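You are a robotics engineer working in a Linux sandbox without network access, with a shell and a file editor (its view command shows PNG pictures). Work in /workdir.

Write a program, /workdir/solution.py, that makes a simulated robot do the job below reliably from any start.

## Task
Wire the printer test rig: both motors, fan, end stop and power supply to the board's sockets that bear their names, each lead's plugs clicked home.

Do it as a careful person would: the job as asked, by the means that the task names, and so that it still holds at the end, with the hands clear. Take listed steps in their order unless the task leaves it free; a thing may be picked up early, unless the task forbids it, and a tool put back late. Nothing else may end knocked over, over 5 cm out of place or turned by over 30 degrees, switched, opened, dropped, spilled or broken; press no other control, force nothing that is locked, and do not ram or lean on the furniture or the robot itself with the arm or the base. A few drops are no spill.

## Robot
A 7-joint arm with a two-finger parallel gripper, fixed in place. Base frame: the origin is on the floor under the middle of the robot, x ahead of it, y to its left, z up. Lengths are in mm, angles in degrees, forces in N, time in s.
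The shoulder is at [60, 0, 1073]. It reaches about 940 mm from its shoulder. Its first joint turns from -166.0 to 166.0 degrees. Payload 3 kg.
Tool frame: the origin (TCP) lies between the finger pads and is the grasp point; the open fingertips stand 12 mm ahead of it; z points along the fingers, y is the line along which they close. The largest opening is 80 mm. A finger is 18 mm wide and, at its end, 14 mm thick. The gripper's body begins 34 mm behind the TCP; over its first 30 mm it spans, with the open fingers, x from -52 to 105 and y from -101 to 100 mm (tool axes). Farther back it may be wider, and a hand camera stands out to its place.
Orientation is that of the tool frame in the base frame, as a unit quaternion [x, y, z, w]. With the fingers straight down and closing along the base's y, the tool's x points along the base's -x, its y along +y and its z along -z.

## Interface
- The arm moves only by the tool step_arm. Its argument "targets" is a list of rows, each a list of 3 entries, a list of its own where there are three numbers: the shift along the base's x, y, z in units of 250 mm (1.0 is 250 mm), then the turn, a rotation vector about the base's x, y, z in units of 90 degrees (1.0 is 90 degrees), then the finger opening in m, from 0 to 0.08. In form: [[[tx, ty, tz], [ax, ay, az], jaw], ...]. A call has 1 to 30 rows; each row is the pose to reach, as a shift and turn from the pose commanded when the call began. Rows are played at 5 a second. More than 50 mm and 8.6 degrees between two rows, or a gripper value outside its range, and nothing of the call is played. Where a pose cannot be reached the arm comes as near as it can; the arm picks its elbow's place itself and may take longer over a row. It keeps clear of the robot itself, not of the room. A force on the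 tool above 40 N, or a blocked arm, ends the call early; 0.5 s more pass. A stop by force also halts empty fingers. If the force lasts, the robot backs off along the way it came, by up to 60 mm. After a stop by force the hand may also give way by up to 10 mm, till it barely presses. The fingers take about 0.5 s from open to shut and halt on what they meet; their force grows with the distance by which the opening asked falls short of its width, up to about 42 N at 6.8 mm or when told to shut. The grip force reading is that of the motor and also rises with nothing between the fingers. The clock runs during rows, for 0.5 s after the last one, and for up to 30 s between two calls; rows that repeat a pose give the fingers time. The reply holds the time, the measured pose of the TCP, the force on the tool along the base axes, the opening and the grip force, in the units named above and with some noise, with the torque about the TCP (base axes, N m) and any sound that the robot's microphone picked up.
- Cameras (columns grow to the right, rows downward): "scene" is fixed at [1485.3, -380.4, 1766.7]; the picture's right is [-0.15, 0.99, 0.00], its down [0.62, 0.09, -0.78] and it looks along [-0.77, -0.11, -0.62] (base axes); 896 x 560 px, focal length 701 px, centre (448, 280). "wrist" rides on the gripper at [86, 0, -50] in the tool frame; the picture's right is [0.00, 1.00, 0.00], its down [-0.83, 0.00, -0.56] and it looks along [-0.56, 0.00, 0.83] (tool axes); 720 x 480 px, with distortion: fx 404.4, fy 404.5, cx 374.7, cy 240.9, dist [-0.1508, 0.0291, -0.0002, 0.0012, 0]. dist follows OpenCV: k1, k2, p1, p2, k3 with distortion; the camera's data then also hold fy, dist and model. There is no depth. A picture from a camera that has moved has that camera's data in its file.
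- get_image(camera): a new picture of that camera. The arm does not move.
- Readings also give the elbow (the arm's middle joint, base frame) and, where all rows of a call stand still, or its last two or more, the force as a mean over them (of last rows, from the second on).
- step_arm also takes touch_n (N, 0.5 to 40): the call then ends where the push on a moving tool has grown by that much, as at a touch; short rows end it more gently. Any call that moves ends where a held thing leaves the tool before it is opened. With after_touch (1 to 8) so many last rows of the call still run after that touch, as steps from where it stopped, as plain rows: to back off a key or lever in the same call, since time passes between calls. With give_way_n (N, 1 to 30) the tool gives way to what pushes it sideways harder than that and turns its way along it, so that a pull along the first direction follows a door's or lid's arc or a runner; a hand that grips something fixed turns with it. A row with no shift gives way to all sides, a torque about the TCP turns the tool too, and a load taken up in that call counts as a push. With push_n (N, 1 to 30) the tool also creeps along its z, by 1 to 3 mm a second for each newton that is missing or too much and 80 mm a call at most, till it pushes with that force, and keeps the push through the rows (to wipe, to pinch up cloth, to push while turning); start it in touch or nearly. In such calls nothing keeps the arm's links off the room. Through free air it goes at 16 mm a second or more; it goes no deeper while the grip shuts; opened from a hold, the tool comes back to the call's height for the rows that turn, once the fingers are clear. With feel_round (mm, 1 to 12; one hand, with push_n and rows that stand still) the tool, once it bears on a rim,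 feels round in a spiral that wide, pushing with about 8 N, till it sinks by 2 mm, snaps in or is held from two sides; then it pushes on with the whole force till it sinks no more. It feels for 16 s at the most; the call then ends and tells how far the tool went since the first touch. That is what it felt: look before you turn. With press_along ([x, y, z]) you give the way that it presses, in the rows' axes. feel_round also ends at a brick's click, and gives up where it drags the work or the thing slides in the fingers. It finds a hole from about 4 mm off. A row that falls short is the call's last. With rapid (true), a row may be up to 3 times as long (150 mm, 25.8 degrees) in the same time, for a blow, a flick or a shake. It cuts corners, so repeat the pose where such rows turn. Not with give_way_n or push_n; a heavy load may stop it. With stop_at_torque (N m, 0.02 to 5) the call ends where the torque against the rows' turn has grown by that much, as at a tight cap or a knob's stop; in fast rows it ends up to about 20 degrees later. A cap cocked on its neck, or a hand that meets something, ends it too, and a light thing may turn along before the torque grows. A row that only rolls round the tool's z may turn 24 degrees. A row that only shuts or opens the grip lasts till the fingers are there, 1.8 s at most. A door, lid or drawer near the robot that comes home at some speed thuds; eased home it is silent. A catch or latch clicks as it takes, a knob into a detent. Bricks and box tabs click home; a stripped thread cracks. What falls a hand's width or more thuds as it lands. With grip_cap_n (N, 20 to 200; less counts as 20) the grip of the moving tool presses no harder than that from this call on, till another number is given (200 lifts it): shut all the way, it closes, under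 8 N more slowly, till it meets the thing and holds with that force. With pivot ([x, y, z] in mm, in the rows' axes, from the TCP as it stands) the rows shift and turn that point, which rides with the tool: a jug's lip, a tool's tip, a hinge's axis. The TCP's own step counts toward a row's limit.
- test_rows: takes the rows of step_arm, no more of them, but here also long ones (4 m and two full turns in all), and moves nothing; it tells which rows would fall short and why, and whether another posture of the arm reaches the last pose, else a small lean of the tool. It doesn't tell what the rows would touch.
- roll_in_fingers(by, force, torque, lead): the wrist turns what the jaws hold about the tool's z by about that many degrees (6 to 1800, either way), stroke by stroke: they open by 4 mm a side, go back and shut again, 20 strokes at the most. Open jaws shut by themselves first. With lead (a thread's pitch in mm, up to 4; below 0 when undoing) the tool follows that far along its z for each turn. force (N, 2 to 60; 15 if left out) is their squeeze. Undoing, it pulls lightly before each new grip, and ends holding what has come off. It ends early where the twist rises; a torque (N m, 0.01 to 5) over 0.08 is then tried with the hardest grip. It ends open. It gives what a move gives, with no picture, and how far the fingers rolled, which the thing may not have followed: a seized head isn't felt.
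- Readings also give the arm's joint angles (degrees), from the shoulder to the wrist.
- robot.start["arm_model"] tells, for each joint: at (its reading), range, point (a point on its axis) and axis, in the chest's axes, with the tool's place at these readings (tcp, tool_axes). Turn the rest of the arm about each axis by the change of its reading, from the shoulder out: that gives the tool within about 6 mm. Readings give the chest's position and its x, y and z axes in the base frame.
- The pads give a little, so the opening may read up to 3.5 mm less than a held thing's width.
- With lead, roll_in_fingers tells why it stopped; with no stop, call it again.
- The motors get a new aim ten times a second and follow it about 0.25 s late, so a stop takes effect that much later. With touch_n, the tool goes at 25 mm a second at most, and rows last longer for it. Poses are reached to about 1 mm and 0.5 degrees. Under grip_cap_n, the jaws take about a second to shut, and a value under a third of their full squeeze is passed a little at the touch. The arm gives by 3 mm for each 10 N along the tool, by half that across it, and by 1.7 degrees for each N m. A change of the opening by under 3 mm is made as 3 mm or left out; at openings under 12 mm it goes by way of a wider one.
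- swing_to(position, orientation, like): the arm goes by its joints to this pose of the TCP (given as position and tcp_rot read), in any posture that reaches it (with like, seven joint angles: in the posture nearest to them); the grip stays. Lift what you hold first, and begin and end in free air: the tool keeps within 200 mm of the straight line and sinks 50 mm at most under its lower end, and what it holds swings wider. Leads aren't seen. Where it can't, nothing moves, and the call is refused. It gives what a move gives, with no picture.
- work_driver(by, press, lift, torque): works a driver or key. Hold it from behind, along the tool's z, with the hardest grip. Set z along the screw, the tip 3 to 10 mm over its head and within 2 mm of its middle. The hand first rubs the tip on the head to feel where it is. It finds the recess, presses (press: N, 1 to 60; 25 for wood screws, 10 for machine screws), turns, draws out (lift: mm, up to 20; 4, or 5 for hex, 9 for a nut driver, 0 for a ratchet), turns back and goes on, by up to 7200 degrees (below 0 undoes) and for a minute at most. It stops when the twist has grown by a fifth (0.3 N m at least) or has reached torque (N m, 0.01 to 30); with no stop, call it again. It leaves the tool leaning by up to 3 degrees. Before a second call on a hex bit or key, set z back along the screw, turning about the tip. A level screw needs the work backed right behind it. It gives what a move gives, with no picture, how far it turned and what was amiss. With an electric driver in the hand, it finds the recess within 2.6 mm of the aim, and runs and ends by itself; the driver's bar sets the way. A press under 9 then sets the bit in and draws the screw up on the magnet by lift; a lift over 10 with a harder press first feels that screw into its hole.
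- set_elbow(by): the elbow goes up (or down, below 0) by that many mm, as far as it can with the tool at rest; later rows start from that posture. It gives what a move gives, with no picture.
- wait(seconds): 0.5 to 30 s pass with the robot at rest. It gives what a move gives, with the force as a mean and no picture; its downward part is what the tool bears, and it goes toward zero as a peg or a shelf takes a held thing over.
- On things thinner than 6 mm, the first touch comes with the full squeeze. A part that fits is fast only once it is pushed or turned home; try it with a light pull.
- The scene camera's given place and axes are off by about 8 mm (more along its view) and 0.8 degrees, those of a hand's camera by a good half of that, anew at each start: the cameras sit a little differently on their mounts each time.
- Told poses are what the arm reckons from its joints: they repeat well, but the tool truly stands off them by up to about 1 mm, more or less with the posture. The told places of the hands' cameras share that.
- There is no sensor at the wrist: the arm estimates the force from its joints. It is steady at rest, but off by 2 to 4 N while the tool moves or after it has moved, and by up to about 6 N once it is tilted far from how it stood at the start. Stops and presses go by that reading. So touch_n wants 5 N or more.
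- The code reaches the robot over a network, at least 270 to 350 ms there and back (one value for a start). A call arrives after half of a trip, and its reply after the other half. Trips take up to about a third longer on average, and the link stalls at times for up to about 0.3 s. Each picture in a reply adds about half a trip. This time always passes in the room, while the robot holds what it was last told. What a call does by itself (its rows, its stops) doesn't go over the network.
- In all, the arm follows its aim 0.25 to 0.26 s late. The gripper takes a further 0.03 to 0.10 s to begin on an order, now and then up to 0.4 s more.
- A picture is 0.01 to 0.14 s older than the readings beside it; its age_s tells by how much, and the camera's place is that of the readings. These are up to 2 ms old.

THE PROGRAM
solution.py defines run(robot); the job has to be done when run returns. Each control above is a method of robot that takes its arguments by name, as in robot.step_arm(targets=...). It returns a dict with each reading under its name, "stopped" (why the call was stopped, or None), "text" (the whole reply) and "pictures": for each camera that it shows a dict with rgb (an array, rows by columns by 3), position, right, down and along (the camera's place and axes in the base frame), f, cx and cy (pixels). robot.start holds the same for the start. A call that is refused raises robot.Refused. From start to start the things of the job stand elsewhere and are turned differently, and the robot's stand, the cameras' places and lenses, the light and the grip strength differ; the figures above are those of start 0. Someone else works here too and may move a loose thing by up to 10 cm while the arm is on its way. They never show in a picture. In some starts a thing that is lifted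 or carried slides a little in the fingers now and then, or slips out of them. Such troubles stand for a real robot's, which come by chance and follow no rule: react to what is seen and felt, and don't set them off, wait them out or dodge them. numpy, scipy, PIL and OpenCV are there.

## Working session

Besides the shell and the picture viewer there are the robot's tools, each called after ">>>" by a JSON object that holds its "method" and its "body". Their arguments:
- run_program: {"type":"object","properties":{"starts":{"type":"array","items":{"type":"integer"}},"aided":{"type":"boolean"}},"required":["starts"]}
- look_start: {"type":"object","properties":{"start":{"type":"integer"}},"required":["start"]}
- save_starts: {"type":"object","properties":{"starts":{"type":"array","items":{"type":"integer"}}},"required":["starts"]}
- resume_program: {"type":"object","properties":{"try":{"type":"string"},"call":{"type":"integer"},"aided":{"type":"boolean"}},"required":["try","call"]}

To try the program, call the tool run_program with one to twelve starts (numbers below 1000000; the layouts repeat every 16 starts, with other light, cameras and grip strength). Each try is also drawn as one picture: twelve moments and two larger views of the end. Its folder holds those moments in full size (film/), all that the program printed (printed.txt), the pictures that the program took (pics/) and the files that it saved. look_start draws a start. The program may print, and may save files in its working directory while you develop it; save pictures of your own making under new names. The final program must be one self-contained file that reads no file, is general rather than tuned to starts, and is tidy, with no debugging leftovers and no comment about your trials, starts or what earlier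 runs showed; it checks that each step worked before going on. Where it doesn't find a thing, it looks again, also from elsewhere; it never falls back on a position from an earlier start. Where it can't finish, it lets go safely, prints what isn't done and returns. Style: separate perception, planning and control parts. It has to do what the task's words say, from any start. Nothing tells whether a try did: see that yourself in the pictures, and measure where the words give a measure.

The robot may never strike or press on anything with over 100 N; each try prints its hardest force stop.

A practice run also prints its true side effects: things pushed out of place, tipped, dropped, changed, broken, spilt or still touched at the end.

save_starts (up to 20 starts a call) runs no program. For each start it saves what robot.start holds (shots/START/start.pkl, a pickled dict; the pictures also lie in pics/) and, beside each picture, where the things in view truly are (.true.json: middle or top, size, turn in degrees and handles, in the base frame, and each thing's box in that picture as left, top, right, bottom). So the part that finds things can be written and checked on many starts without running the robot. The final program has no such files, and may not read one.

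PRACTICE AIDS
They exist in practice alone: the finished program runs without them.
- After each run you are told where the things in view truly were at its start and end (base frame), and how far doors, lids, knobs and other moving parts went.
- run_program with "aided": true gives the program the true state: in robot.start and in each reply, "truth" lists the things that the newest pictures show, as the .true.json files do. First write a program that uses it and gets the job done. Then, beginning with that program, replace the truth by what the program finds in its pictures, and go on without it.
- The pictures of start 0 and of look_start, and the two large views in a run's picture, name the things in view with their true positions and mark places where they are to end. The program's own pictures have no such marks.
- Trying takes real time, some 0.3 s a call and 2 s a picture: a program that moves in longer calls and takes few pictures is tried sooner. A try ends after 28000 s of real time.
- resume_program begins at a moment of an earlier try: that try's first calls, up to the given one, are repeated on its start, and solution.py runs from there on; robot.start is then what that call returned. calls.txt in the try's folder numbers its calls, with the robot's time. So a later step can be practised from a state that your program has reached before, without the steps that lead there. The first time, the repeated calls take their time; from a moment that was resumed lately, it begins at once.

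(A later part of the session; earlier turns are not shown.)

View /workdir/v/a.png

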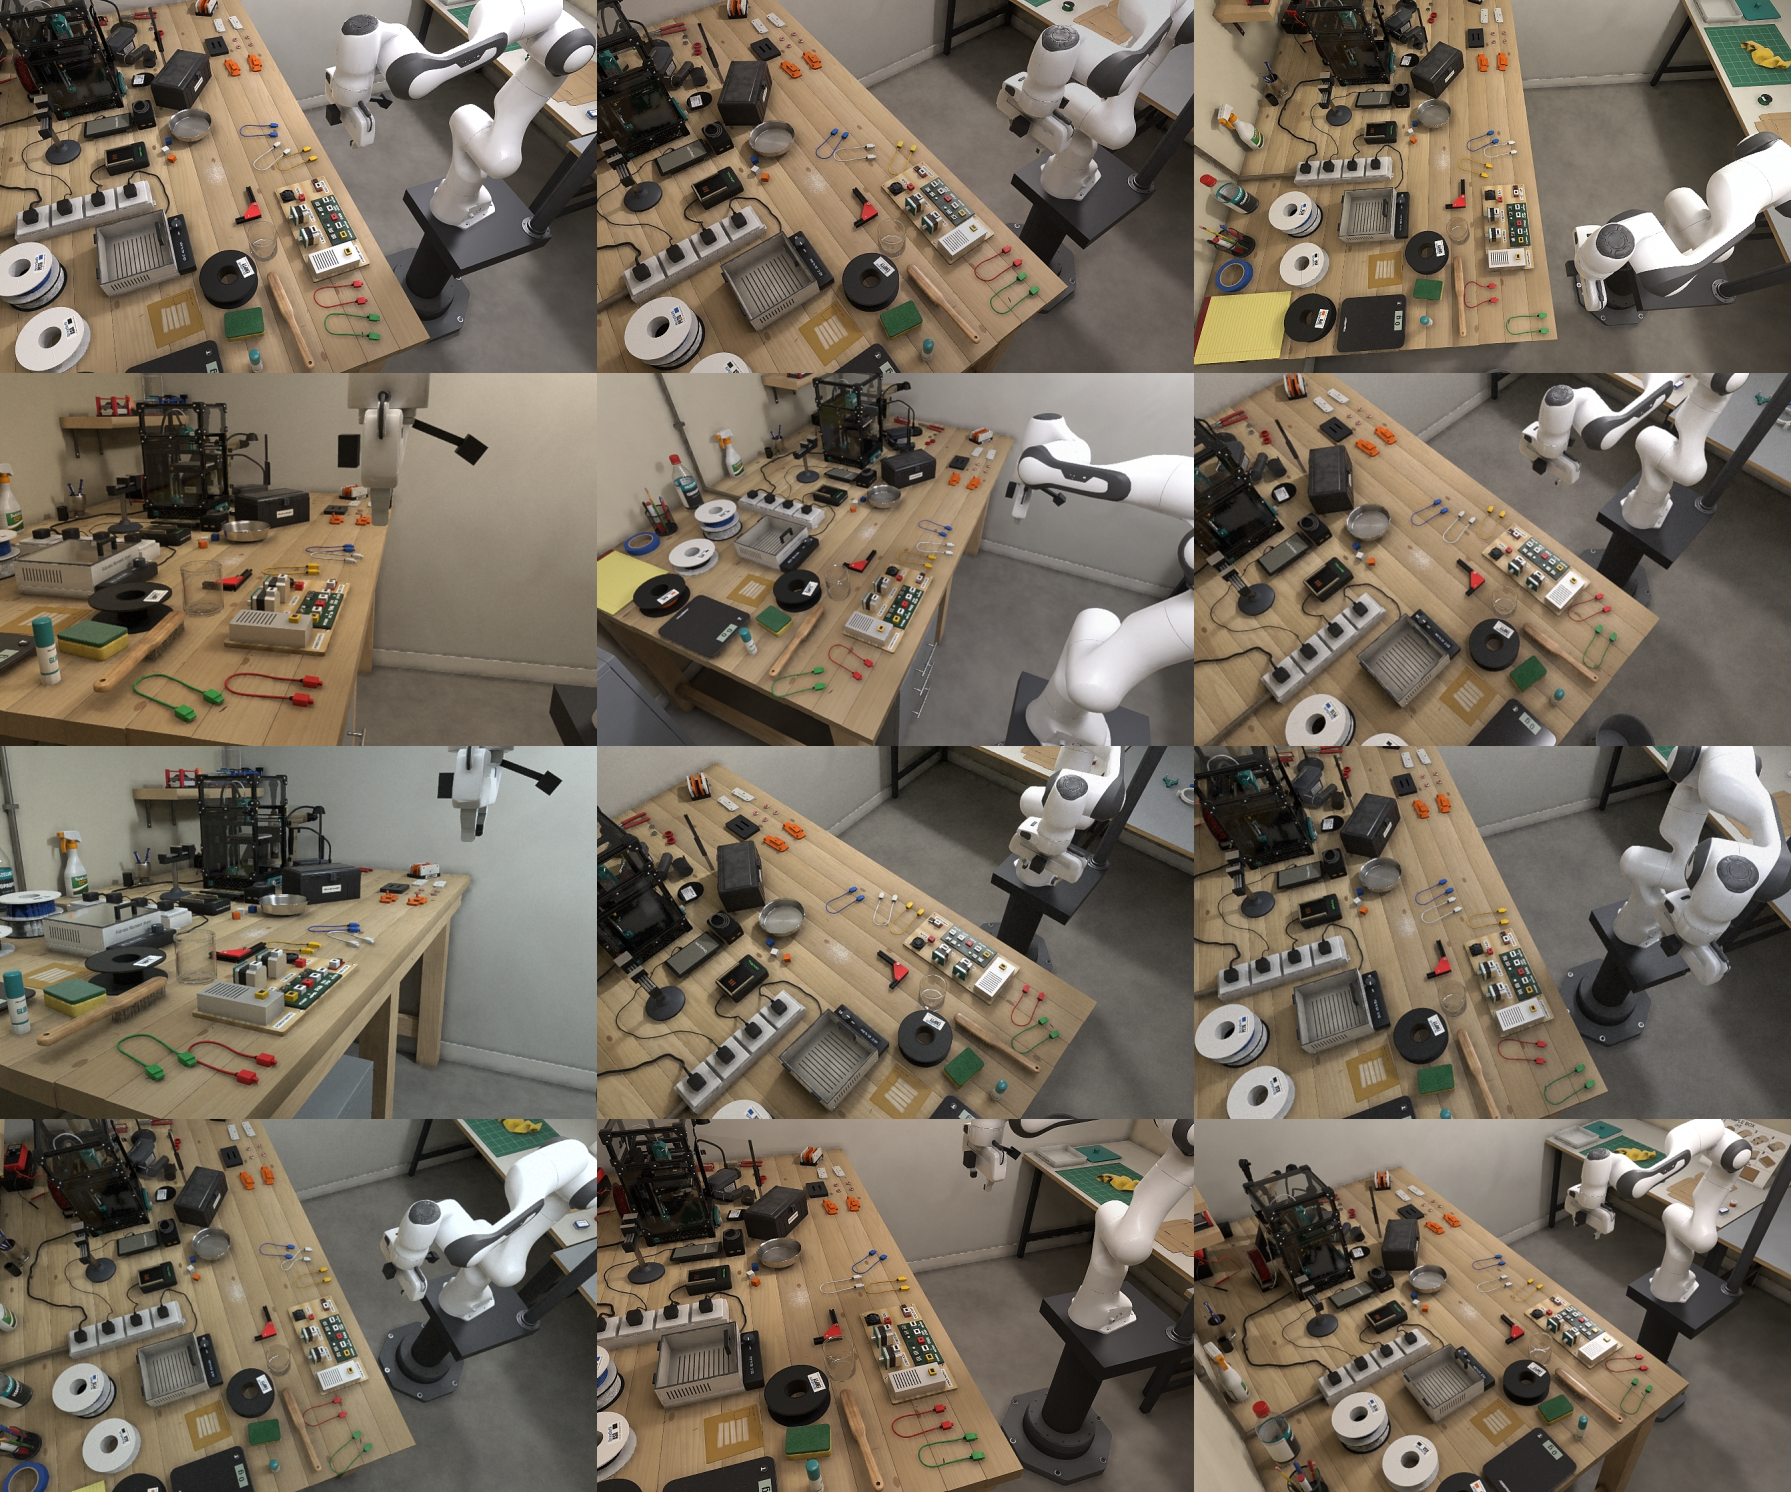

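View /workdir/v/b.png

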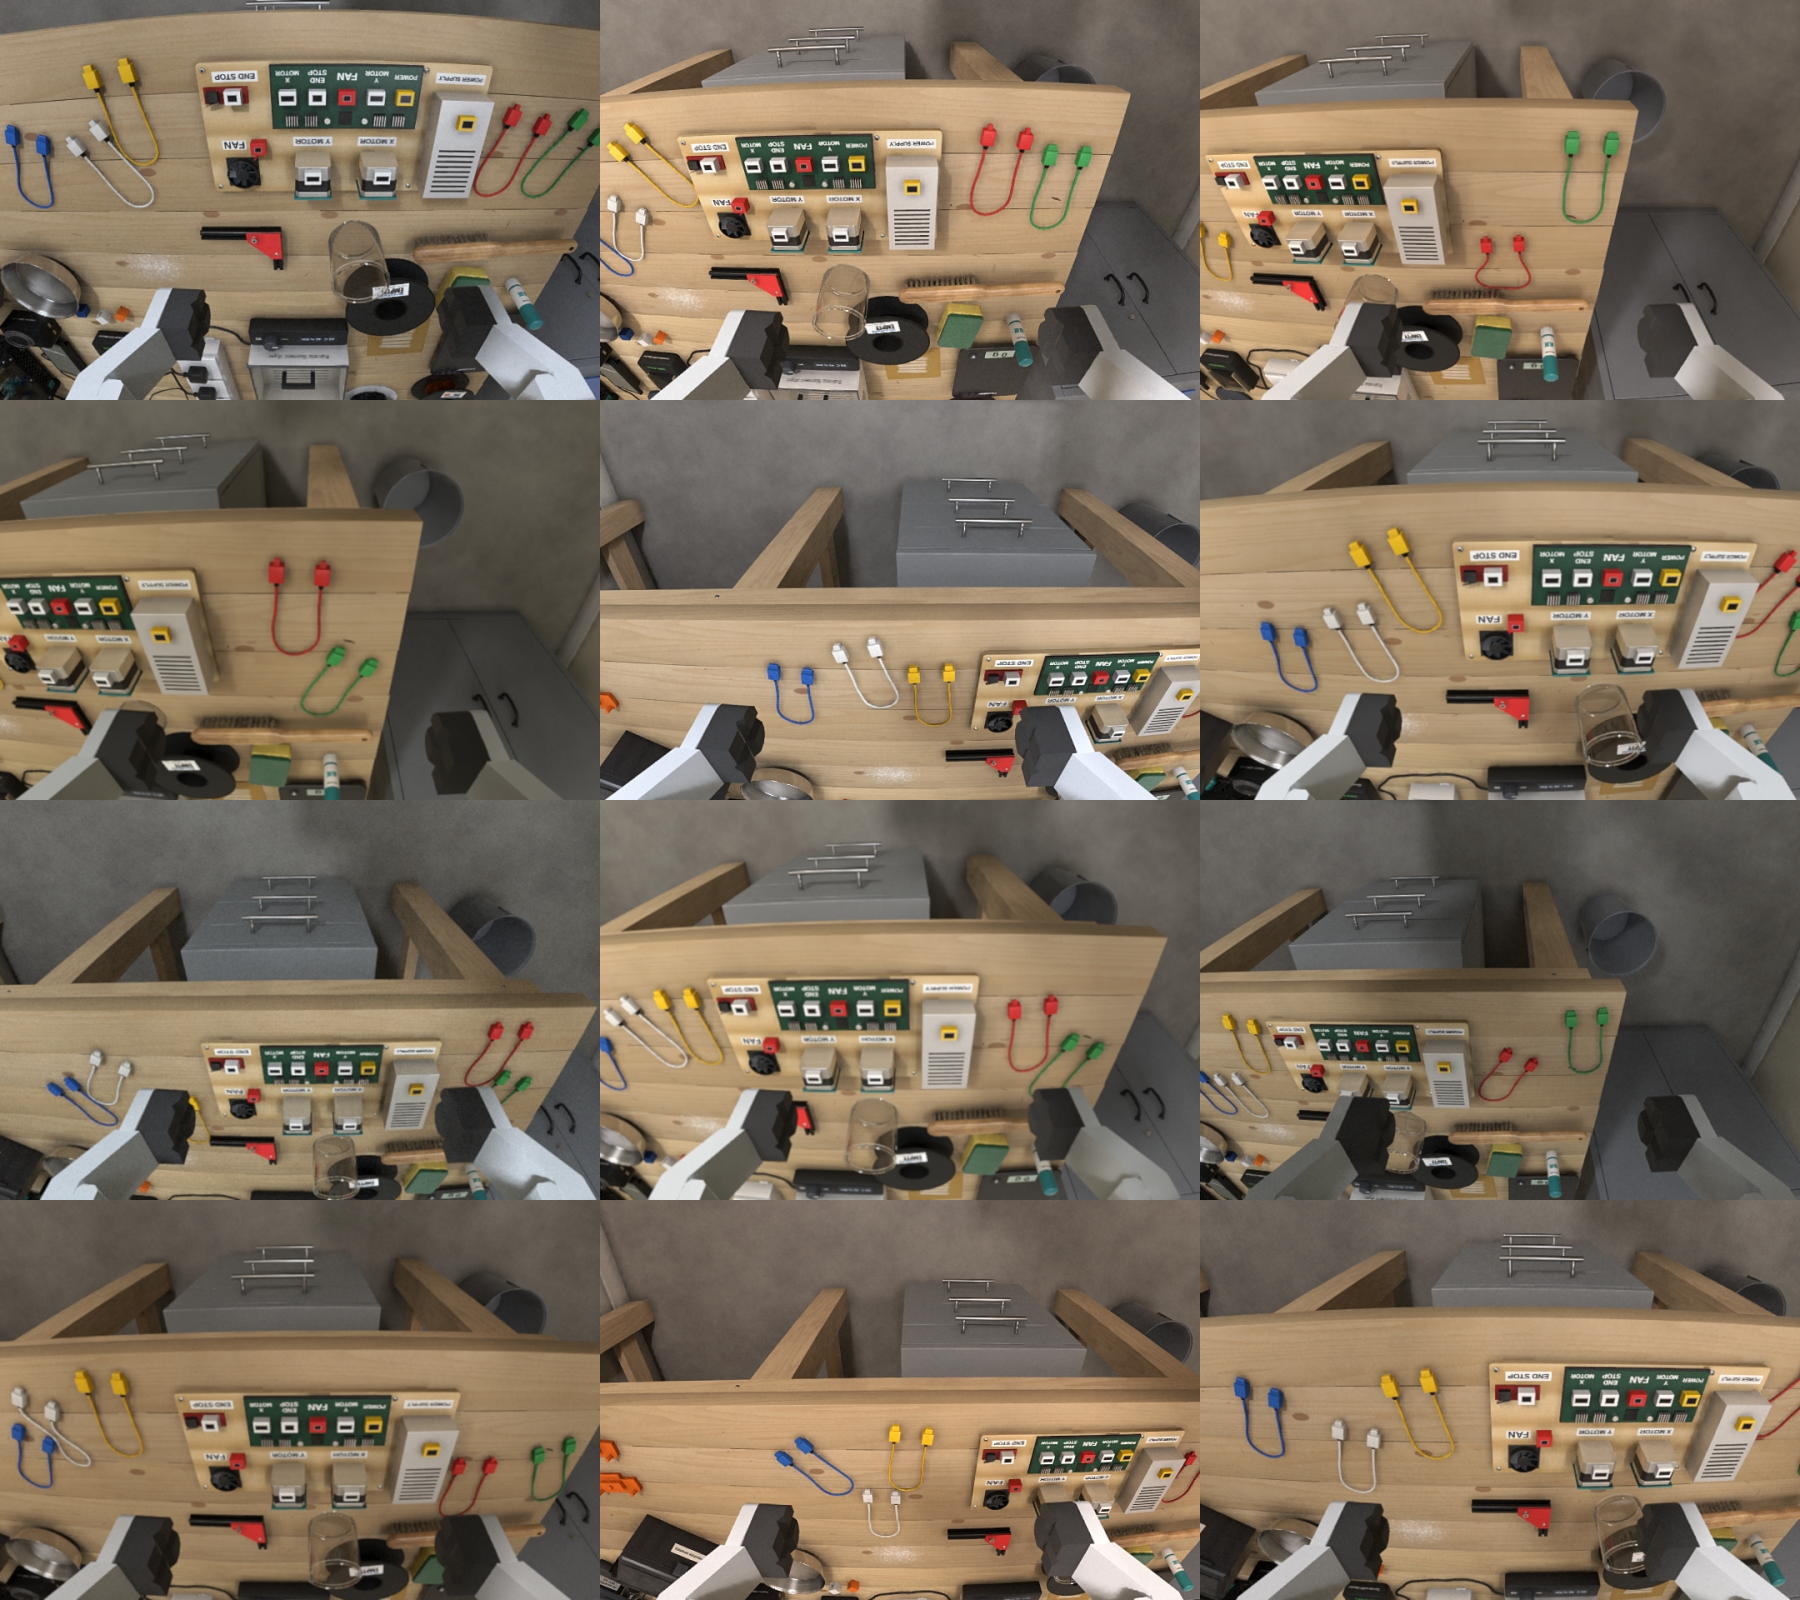

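```bash
mkdir -p /workdir/dev; cd /workdir; cat > dev/base.py <<'EOF'
import numpy as np, cv2, pickle, time, os
from scipy.spatial.transform import Rotation as Rot, Slerp

def unit(v):
    v=np.asarray(v,float); return v/np.linalg.norm(v)
def rz(d): return Rot.from_euler('z',d,degrees=True).as_matrix()
def ry(d): return Rot.from_euler('y',d,degrees=True).as_matrix()
def rx(d): return Rot.from_euler('x',d,degrees=True).as_matrix()
DOWN=np.diag([-1.,1.,-1.])
def ori(yaw,tilt,roll=0):
    # tilt>0: fingers point toward the camera side (base -x at yaw 0)
    return rz(yaw)@ry(tilt)@rx(roll)@DOWN

class Arm:
    def __init__(s,robot):
        s.r=robot; s.last=robot.start; s.n=0
        s.p=np.array(s.last['position'],float); s.R=Rot.from_quat(s.last['tcp_rot']).as_matrix()
        s.jaw=min(0.08,s.last['width']/1000); s.log=[]
    def meas(s):
        return np.array(s.last['position'],float), Rot.from_quat(s.last['tcp_rot']).as_matrix()
    def rec(s,r,tag=''):
        s.last=r; s.log.append((tag,r))
        return r
    def move(s,p=None,R=None,jaw=None,mm=40,deg=7.5,hold=0,tag='',show=True,**kw):
        p=s.p if p is None else np.asarray(p,float); R=s.R if R is None else R
        jaw=s.jaw if jaw is None else jaw
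        while True:
            d=p-s.p; rv=Rot.from_matrix(R@s.R.T).as_rotvec(degrees=True)
            n=max(1,int(np.ceil(max(np.linalg.norm(d)/mm,np.linalg.norm(rv)/deg))))
            m=min(n,30-hold)
            rows=[[list(d*k/n/250),list(rv*k/n/90),jaw] for k in range(1,m+1)]
            if m==n: rows+= [rows[-1]]*hold
            t=time.time()
            r=s.rec(s.r.step_arm(targets=rows,**kw),tag)
            s.jaw=jaw
            if r['stopped']:
                s.p,s.R=s.meas()
            else:
                s.p=s.p+d*m/n; s.R=Rot.from_rotvec(rv*m/n,degrees=True).as_matrix()@s.R
            if show: print(tag,'t',r['time_s'],'pos',r['position'],'err',np.round(np.array(r['position'])-p,1),'aerr',np.round(Rot.from_matrix(s.meas()[1]@R.T).as_rotvec(degrees=True),1),'F',r['ft_force'],'M',r['moment'],'w',r['width'],r['grip_force'],'q',r['joint angles'],'stop',r['stopped'],list(r.get('pictures',{})),{k:v for k,v in r.items() if 'sound' in k})
            if r['stopped'] or m==n: return r
    def pic(s,cam='wrist',tag=''):
        r=s.r.get_image(camera=cam); s.log.append((tag,r)); return r
    def save(s,name='log.pkl'):
        pickle.dump(s.log,open(name,'wb'))
    def view(s,target,dist,R,**kw):
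        a=R@np.array([-.56,0,.83]); c=np.asarray(target,float)-a*dist
        return s.move(c-R@np.array([86,0,-50.]),R,**kw)
EOF
cat > dev/e1.py <<'EOF'
def run(robot):
    print(os.getcwd(), os.listdir('.'), [m for m in dir(robot) if not m.startswith('_')])
    a=Arm(robot)
    print(robot.start.get('truth'))
    r=a.view([550,-30,900],300,ori(0,34),tag='top')
    print(r['text']); print(r.keys())
    r=a.pic(); print(r['text']); print(r.keys())
    a.save()
EOF
cat dev/base.py dev/e1.py > solution.py
```

```text
(no output)
```

>>> {"method": "run_program", "body": {"starts": [4], "aided": true}}

```text
start 4: the program ran to its end; ended at 3 s after 2 calls; force stops 0; side effects: none; picture: runs/002_start4/film.png
truly, at the start (base frame, mm): green motor lead middle [614.0, 295.0, 883.0]; green plug middle [559.0, 349.0, 885.0], turned -117.0 degrees; green plug middle [538.0, 307.0, 885.0], turned -117.0 degrees; red fan lead middle [613.0, 216.0, 883.0]; red plug middle [547.0, 255.0, 885.0], turned -103.0 degrees; red plug middle [536.0, 208.0, 885.0], turned -103.0 degrees; yellow power lead middle [556.0, -276.0, 883.0]; yellow plug middle [481.0, -259.0, 885.0], turned -85.0 degrees; yellow plug middle [485.0, -306.0, 885.0], turned -85.0 degrees; white switch lead middle [629.0, -308.0, 883.0]; white plug middle [553.0, -319.0, 885.0], turned -64.0 degrees; white plug middle [573.0, -362.0, 885.0], turned -64.0 degrees; blue motor lead middle [630.0, -462.0, 883.0]; blue plug middle [570.0, -415.0, 885.0], turned -110.0 degrees; blue plug middle [553.0, -460.0, 885.0], turned -110.0 degrees; glass wash jar middle [740.0, 20.0, 925.0], turned -90.0 degrees
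truly, at the end (base frame, mm): green motor lead middle [614.0, 295.0, 883.0]; green plug middle [559.0, 349.0, 885.0], turned -117.0 degrees; green plug middle [538.0, 307.0, 885.0], turned -117.0 degrees; red fan lead middle [613.0, 216.0, 883.0]; red plug middle [547.0, 255.0, 885.0], turned -103.0 degrees; red plug middle [536.0, 208.0, 885.0], turned -103.0 degrees; yellow power lead middle [556.0, -276.0, 883.0]; yellow plug middle [481.0, -259.0, 885.0], turned -85.0 degrees; yellow plug middle [485.0, -306.0, 885.0], turned -85.0 degrees; white switch lead middle [629.0, -308.0, 883.0]; white plug middle [553.0, -319.0, 885.0], turned -64.0 degrees; white plug middle [573.0, -362.0, 885.0], turned -64.0 degrees; blue plug middle [570.0, -415.0, 885.0], turned -110.0 degrees; glass wash jar middle [740.0, 20.0, 925.0], turned -90.0 degrees; frame corner screw middle [720.0, -128.0, 902.0], turned to 0.0 degrees (shut 0.0, open 1440.0); frame corner middle [751.0, -150.0, 889.0], turned -90.0 degrees
truly, parts that move: frame corner screw turns from 0 (shut) to 1440 (open) degrees: 0 at the start, 0 to 0 on the way, 0 at the end
t_top_z': [880.0, 891.0]}, {'name': 'yellow power lead', 'centre': [556.0, -276.0, 883.0], 'corners': [[601.0, -285.0, 882.0], [596.0, -251.0, 882.0], [496.0, -257.0, 886.0], [500.0, -305.0, 886.0]], 'top_z': 886.0}, {'name': 'yellow plug', 'centre': [481.0, -259.0, 885.0], 'size': [16.0, 11.0, 33.0], 'yaw': -85.0, 'tilt': 90, 'foot_top_z': [880.0, 891.0]}, {'name': 'yellow plug', 'centre': [485.0, -306.0, 885.0], 'size': [16.0, 11.0, 33.0], 'yaw': -85.0, 'tilt': 90, 'foot_top_z': [880.0, 891.0]}, {'name': 'white switch lead', 'centre': [629.0, -308.0, 883.0], 'corners': [[674.0, -304.0, 882.0], [657.0, -272.0, 882.0], [566.0, -312.0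, 885.0], [587.0, -355.0, 885.0]], 'top_z': 885.0}, {'name': 'white plug', 'centre': [553.0, -319.0, 885.0], 'size': [16.0, 11.0, 33.0], 'yaw': -64.0, 'tilt': 90, 'foot_top_z': [880.0, 891.0]}, {'name': 'white plug', 'centre': [573.0, -362.0, 885.0], 'size': [16.0, 11.0, 33.0], 'yaw': -64.0, 'tilt': 90, 'foot_top_z': [880.0, 891.0]}, {'name': 'blue motor lead', 'centre': [630.0, -462.0, 883.0], 'corners': [[673.0, -454.0, 882.0], [584.0, -420.0, 886.0], [567.0, -465.0, 886.0], [657.0, -495.0, 882.0]], 'top_z': 886.0}, {'name': 'blue plug', 'centre': [570.0, -415.0, 885.0], 'size': [16.0, 11.0, 33.0], 'yaw': -110.0, 'tilt': 90, 'foot_top_z': [880.0, 891.0]}, {'name': 'blue plug', 'centre': [553.0, -460.0, 885.0], 'size': [16.0, 11.0, 33.0], 'yaw': -110.0, 'tilt': 90, 'foot_top_z': [880.0, 891.0]}, {'name': 'glass wash jar', 'centre': [740.0, 20.0, 925.0], 'size': [78.0, 78.0, 90.0], 'yaw': -90.0, 'tilt': 0, 'foot_top_z': [880.0, 970.0]}]
top t 1.9 pos [593.5, -29.6, 1110.4] err [ 0.2  0.4 -0.4] aerr [0.  0.1 0. ] F [-0.8, 0.6, 1.2] M [-0.02, -0.13, 0.21] w 80.0 0.2 q [-1.3, 19.9, -1.6, 83.9, -1.2, 110.3, -3.0] stop None [] {}
time_s: 1.9
position: [593.5, -29.6, 1110.4]
tcp_rot: [0.0, 0.956, 0.0, -0.293]
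ft_force: [-0.8, 0.6, 1.2]
moment: [-0.02, -0.13, 0.21]
width: 80.0
grip_force: 0.2
joint angles: [-1.3, 19.9, -1.6, 83.9, -1.2, 110.3, -3.0]
elbow: [245.0, -5.9, 1342.1]
joints allow a turn about the tool's z of: [130.0, -210.0]
chest position: [-0.2, 0.1, 1072.9]
chest axes: [[1.0, 0.0, 0.0001], [0.0, 1.0, 0.0], [-0.0001, 0.0, 1.0]]
dict_keys(['stopped', 'text', 'time_s', 'position', 'tcp_rot', 'ft_force', 'moment', 'width', 'grip_force', 'joint angles', 'elbow', "joints allow a turn about the tool's z of", 'chest position', 'chest axes', 'truth', 'pictures'])
taken
dict_keys(['stopped', 'text', 'taken', 'truth', 'pictures'])
```

```bash
cd /workdir; ls -R runs; head -c 600 runs/002_start4/printed.txt; cat runs/002_start4/calls.txt
```

```text
runs:
002_start4

runs/002_start4:
calls.txt
film
film.png
log.pkl
pics
printed.txt
solution.py

runs/002_start4/film:
00_0s.png
01_0s.png
02_0s.png
03_0s.png
04_0s.png
05_0s.png
06_3s.png
07_3s.png
08_3s.png
09_3s.png
10_3s.png
11_3s.png

runs/002_start4/pics:
000_scene.json
000_scene.png
000_wrist.json
000_wrist.png
002_wrist.json
002_wrist.png
/workdir/runs/002_start4 ['.link', 'solution.py', 'printed.txt', 'pics'] ['Refused', 'start']
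[{'name': 'green motor lead', 'centre': [614.0, 295.0, 883.0], 'corners': [[660.0, 295.0, 882.0], [572.0, 343.0, 886.0], [551.0, 300.0, 885.0], [644.0, 262.0, 882.0]], 'top_z': 886.0}, {'name': 'green plug', 'centre': [559.0, 349.0, 885.0], 'size': [16.0, 11.0, 33.0], 'yaw': -117.0, 'tilt': 90, 'foot_top_z': [880.0, 891.0]}, {'name': 'green plug', 'centre': [538.0, 307.0, 885.0], 'size': [16.0, 11.0, 33.0], 'yaw': -117.0, 'tilt': 90, 'foot_top_z': [880.0, 891.0]}, {'name': 'red fan lead', 'centre': [61 1.9 s step_arm
2 2.3 s get_image
```

```bash
cd /workdir; cat > dev/e1.py <<'EOF'
def run(robot):
    a=Arm(robot)
    def shot(t,d,yaw,tilt,roll=0):
        a.view(t,d,ori(yaw,tilt,roll),tag='v',hold=2); a.pic()
    shot([550,-30,900],300,0,34)
    shot([550,-30,900],240,0,34)
    shot([510,-30,900],170,0,20)
    shot([510,-130,900],170,0,20)
    shot([510,60,900],180,0,20)
    shot([590,-130,900],200,0,30)
    shot([590,-30,920],190,0,30)
    shot([550,70,920],190,0,30)
    shot([550,-30,900],260,0,0)
    shot([530,-30,900],260,0,-25)
    shot([530,-30,900],260,40,-10)
    shot([530,-30,900],260,-40,-10)
    shot([530,-30,900],260,-90,0)
    shot([530,-30,900],260,90,0)
    shot([540,270,885],200,0,0)
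    shot([540,230,885],140,0,0)
    shot([540,330,885],140,0,0)
    shot([540,330,885],140,0,25)
    shot([540,230,885],140,0,25)
    shot([540,230,885],200,0,0)
    shot([485,-280,885],200,0,0)
    shot([485,-280,885],140,0,0)
    shot([485,-280,885],140,0,25)
    shot([560,-340,885],140,0,25)
    shot([560,-340,885],140,0,0)
    shot([560,-440,885],140,0,0)
    shot([560,-440,885],140,0,25)
    a.save()
EOF
cat dev/base.py dev/e1.py > solution.py
```

```text
(no output)
```

>>> {"method": "run_program", "body": {"starts": [4], "aided": true}}

```text
start 4: the program ran to its end; ended at 77 s after 54 calls; force stops 0; side effects: none; picture: runs/003_start4/film.png
truly, at the start (base frame, mm): green motor lead middle [614.0, 295.0, 883.0]; green plug middle [559.0, 349.0, 885.0], turned -117.0 degrees; green plug middle [538.0, 307.0, 885.0], turned -117.0 degrees; red fan lead middle [613.0, 216.0, 883.0]; red plug middle [547.0, 255.0, 885.0], turned -103.0 degrees; red plug middle [536.0, 208.0, 885.0], turned -103.0 degrees; yellow power lead middle [556.0, -276.0, 883.0]; yellow plug middle [481.0, -259.0, 885.0], turned -85.0 degrees; yellow plug middle [485.0, -306.0, 885.0], turned -85.0 degrees; white switch lead middle [629.0, -308.0, 883.0]; white plug middle [553.0, -319.0, 885.0], turned -64.0 degrees; white plug middle [573.0, -362.0, 885.0], turned -64.0 degrees; blue motor lead middle [630.0, -462.0, 883.0]; blue plug middle [570.0, -415.0, 885.0], turned -110.0 degrees; blue plug middle [553.0, -460.0, 885.0], turned -110.0 degrees; glass wash jar middle [740.0, 20.0, 925.0], turned -90.0 degrees
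truly, at the end (base frame, mm): green motor lead middle [614.0, 295.0, 883.0]; green plug middle [559.0, 349.0, 885.0], turned -117.0 degrees; green plug middle [538.0, 307.0, 885.0], turned -117.0 degrees; red fan lead middle [613.0, 216.0, 883.0]; red plug middle [547.0, 255.0, 885.0], turned -103.0 degrees; red plug middle [536.0, 208.0, 885.0], turned -103.0 degrees; yellow power lead middle [556.0, -276.0, 883.0]; yellow plug middle [481.0, -259.0, 885.0], turned -85.0 degrees; yellow plug middle [485.0, -306.0, 885.0], turned -85.0 degrees; white switch lead middle [629.0, -308.0, 883.0]; white plug middle [553.0, -319.0, 885.0], turned -64.0 degrees; white plug middle [573.0, -362.0, 885.0], turned -64.0 degrees; blue motor lead middle [630.0, -462.0, 883.0]; blue plug middle [570.0, -415.0, 885.0], turned -110.0 degrees; blue plug middle [553.0, -460.0, 885.0], turned -110.0 degrees; steel parts dish middle [835.0, -535.0, 901.0], turned -90.0 degrees
truly, parts that move: frame corner screw turns from 0 (shut) to 1440 (open) degrees: 0 at the start, 0 to 0 on the way, 0 at the end
59.7, -93.4] stop None [] {}
v t 45.8 pos [513.5, 270.1, 1001.2] err [-0.5  0.1  0.2] aerr [0.  0.1 0. ] F [0.4, -0.2, 0.5] M [0.03, 0.32, 0.31] w 80.0 0.0 q [35.0, 1.4, -4.3, 127.8, 0.2, 50.8, 30.6] stop None [] {}
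v t 47.9 pos [547.7, 230.2, 950.6] err [ 0.1  0.2 -0.6] aerr [0.1 0.1 0. ] F [0.4, 1.3, 0.8] M [0.03, 0.28, 0.41] w 80.0 0.0 q [31.7, 7.8, -6.5, 128.0, 1.4, 44.4, 24.2] stop None [] {}
v t 50.2 pos [547.5, 330.1, 951.1] err [-0.1  0.1 -0.1] aerr [0.  0.1 0. ] F [-0.4, 0.5, 0.2] M [-0.07, -0.01, 0.46] w 80.0 0.1 q [40.8, 15.2, -7.0, 117.4, 2.6, 47.6, 32.3] stop None [] {}
v t 52.8 pos [575.1, 330.3, 941.6] err [ 0.2  0.3 -0.2] aerr [ 0.1  0.2 -0. ] F [-0.2, -0.2, 0.7] M [0.03, 0.22, 0.28] w 80.0 0.1 q [32.4, 32.1, -4.2, 90.0, 14.2, 80.8, 23.2] stop None [] {}
v t 55.1 pos [574.8, 230.2, 942.1] err [-0.1  0.2  0.3] aerr [ 0.1  0.2 -0. ] F [-0.6, 0.2, 1.0] M [0.11, -0.2, 0.19] w 80.0 0.0 q [27.3, 24.8, -7.0, 101.6, 11.8, 77.9, 15.4] stop None [] {}
v t 57.6 pos [513.5, 229.8, 1000.6] err [-0.5 -0.2 -0.4] aerr [0.1 0.  0. ] F [0.8, 0.8, -0.2] M [0.01, 0.16, 0.4] w 80.0 0.0 q [33.2, -1.7, -6.4, 131.7, -0.1, 50.0, 26.9] stop None [] {}
v t 61.9 pos [458.9, -280.2, 1001.4] err [-0.1 -0.2  0.4] aerr [0.2 0.1 0. ] F [-0.3, 0.7, 0.4] M [0.12, 0.0, 0.09] w 80.0 0.1 q [8.2, -6.9, -42.9, 135.5, -6.0, 49.9, -30.6] stop None [] {}
v t 64.1 pos [492.8, -279.6, 950.6] err [ 0.2  0.4 -0.6] aerr [0.1 0.1 0. ] F [-0.4, -0.2, 1.3] M [-0.01, 0.07, 0.18] w 80.0 0.0 q [9.3, 5.7, -42.3, 132.7, 5.7, 43.4, -37.0] stop None [] {}
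v t 66.6 pos [519.8, -279.5, 941.5] err [-0.1  0.5 -0.3] aerr [ 0.3 -0.2 -0.3] F [0.1, 0.0, 1.0] M [0.15, -0.06, 0.18] w 80.0 0.1 q [10.6, 25.5, -42.1, 109.8, 4.5, 72.7, -33.8] stop None [] {}
v t 68.9 pos [594.7, -339.9, 941.3] err [-0.2  0.1 -0.5] aerr [-0.   0.1 -0.2] F [-1.7, 1.0, 1.3] M [0.03, -0.11, 0.32] w 80.0 0.0 q [-0.9, 42.2, -37.5, 83.4, 10.1, 82.7, -38.1] stop None [] {}
v t 71.5 pos [567.4, -339.4, 951.3] err [-0.2  0.6  0.1] aerr [-0.1  0.2  0. ] F [1.0, 0.4, 0.3] M [0.03, 0.02, 0.27] w 80.0 0.0 q [1.3, 22.9, -37.6, 111.9, 17.5, 51.1, -45.3] stop None [] {}
v t 73.8 pos [567.1, -440.1, 950.9] err [-0.5 -0.1 -0.3] aerr [0. 0. 0.] F [0.1, 0.6, 0.9] M [0.09, 0.07, 0.29] w 80.0 0.0 q [-10.0, 33.9, -36.8, 96.2, 23.2, 57.8, -54.7] stop None [] {}
v t 76.3 pos [595.4, -439.9, 941.6] err [ 0.5  0.1 -0.2] aerr [ 0.1 -0.  -0.1] F [-0.3, 1.3, 0.3] M [-0.09, 0.0, 0.44] w 80.0 0.1 q [-14.1, 54.4, -36.7, 61.9, 12.5, 90.0, -44.8] stop None [] {}
```

```bash
cd /workdir; cat > dev/sheet.py <<'EOF'
import sys,cv2,numpy as np
# sheet.py out cols scale files...
out,cols,sc=sys.argv[1],int(sys.argv[2]),float(sys.argv[3])
ims=[]
for f in sys.argv[4:]:
    im=cv2.imread(f); im=cv2.resize(im,None,fx=sc,fy=sc,interpolation=cv2.INTER_AREA if sc<1 else cv2.INTER_CUBIC)
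    cv2.putText(im,f.split('/')[-1],(3,14),0,.5,(0,255,255),1); ims.append(im)
h=max(i.shape[0] for i in ims); w=max(i.shape[1] for i in ims)
S=np.zeros((h*((len(ims)+cols-1)//cols),w*cols,3),np.uint8)
for k,i in enumerate(ims): S[k//cols*h:k//cols*h+i.shape[0],k%cols*w:k%cols*w+i.shape[1]]=i
cv2.imwrite(out,S)
EOF
P=runs/003_start4/pics; python3 dev/sheet.py v/a.png 2 1.25 $P/004_wrist.png $P/006_wrist.png $P/020_wrist.png $P/026_wrist.png;  python3 dev/sheet.py v/b.png 2 1.25 $P/032_wrist.png $P/034_wrist.png $P/044_wrist.png $P/050_wrist.png
```

```text
[ WARN:0@0.023] global loadsave.cpp:275 findDecoder imread_('runs/003_start4/pics/006_wrist.png'): can't open/read file: check file path/integrity
Traceback (most recent call last):
  File "/workdir/dev/sheet.py", line 6, in <module>
    im=cv2.imread(f); im=cv2.resize(im,None,fx=sc,fy=sc,interpolation=cv2.INTER_AREA if sc<1 else cv2.INTER_CUBIC)
                         ~~~~~~~~~~^^^^^^^^^^^^^^^^^^^^^^^^^^^^^^^^^^^^^^^^^^^^^^^^^^^^^^^^^^^^^^^^^^^^^^^^^^^^^^^
cv2.error: OpenCV(4.12.0) /io/opencv/modules/imgproc/src/resize.cpp:4208: error: (-215:Assertion failed) !ssize.empty() in function 'resize'

[ WARN:0@0.019] global loadsave.cpp:275 findDecoder imread_('runs/003_start4/pics/034_wrist.png'): can't open/read file: check file path/integrity
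Traceback (most recent call last):
  File "/workdir/dev/sheet.py", line 6, in <module>
    im=cv2.imread(f); im=cv2.resize(im,None,fx=sc,fy=sc,interpolation=cv2.INTER_AREA if sc<1 else cv2.INTER_CUBIC)
                         ~~~~~~~~~~^^^^^^^^^^^^^^^^^^^^^^^^^^^^^^^^^^^^^^^^^^^^^^^^^^^^^^^^^^^^^^^^^^^^^^^^^^^^^^^
cv2.error: OpenCV(4.12.0) /io/opencv/modules/imgproc/src/resize.cpp:4208: error: (-215:Assertion failed) !ssize.empty() in function 'resize'
```

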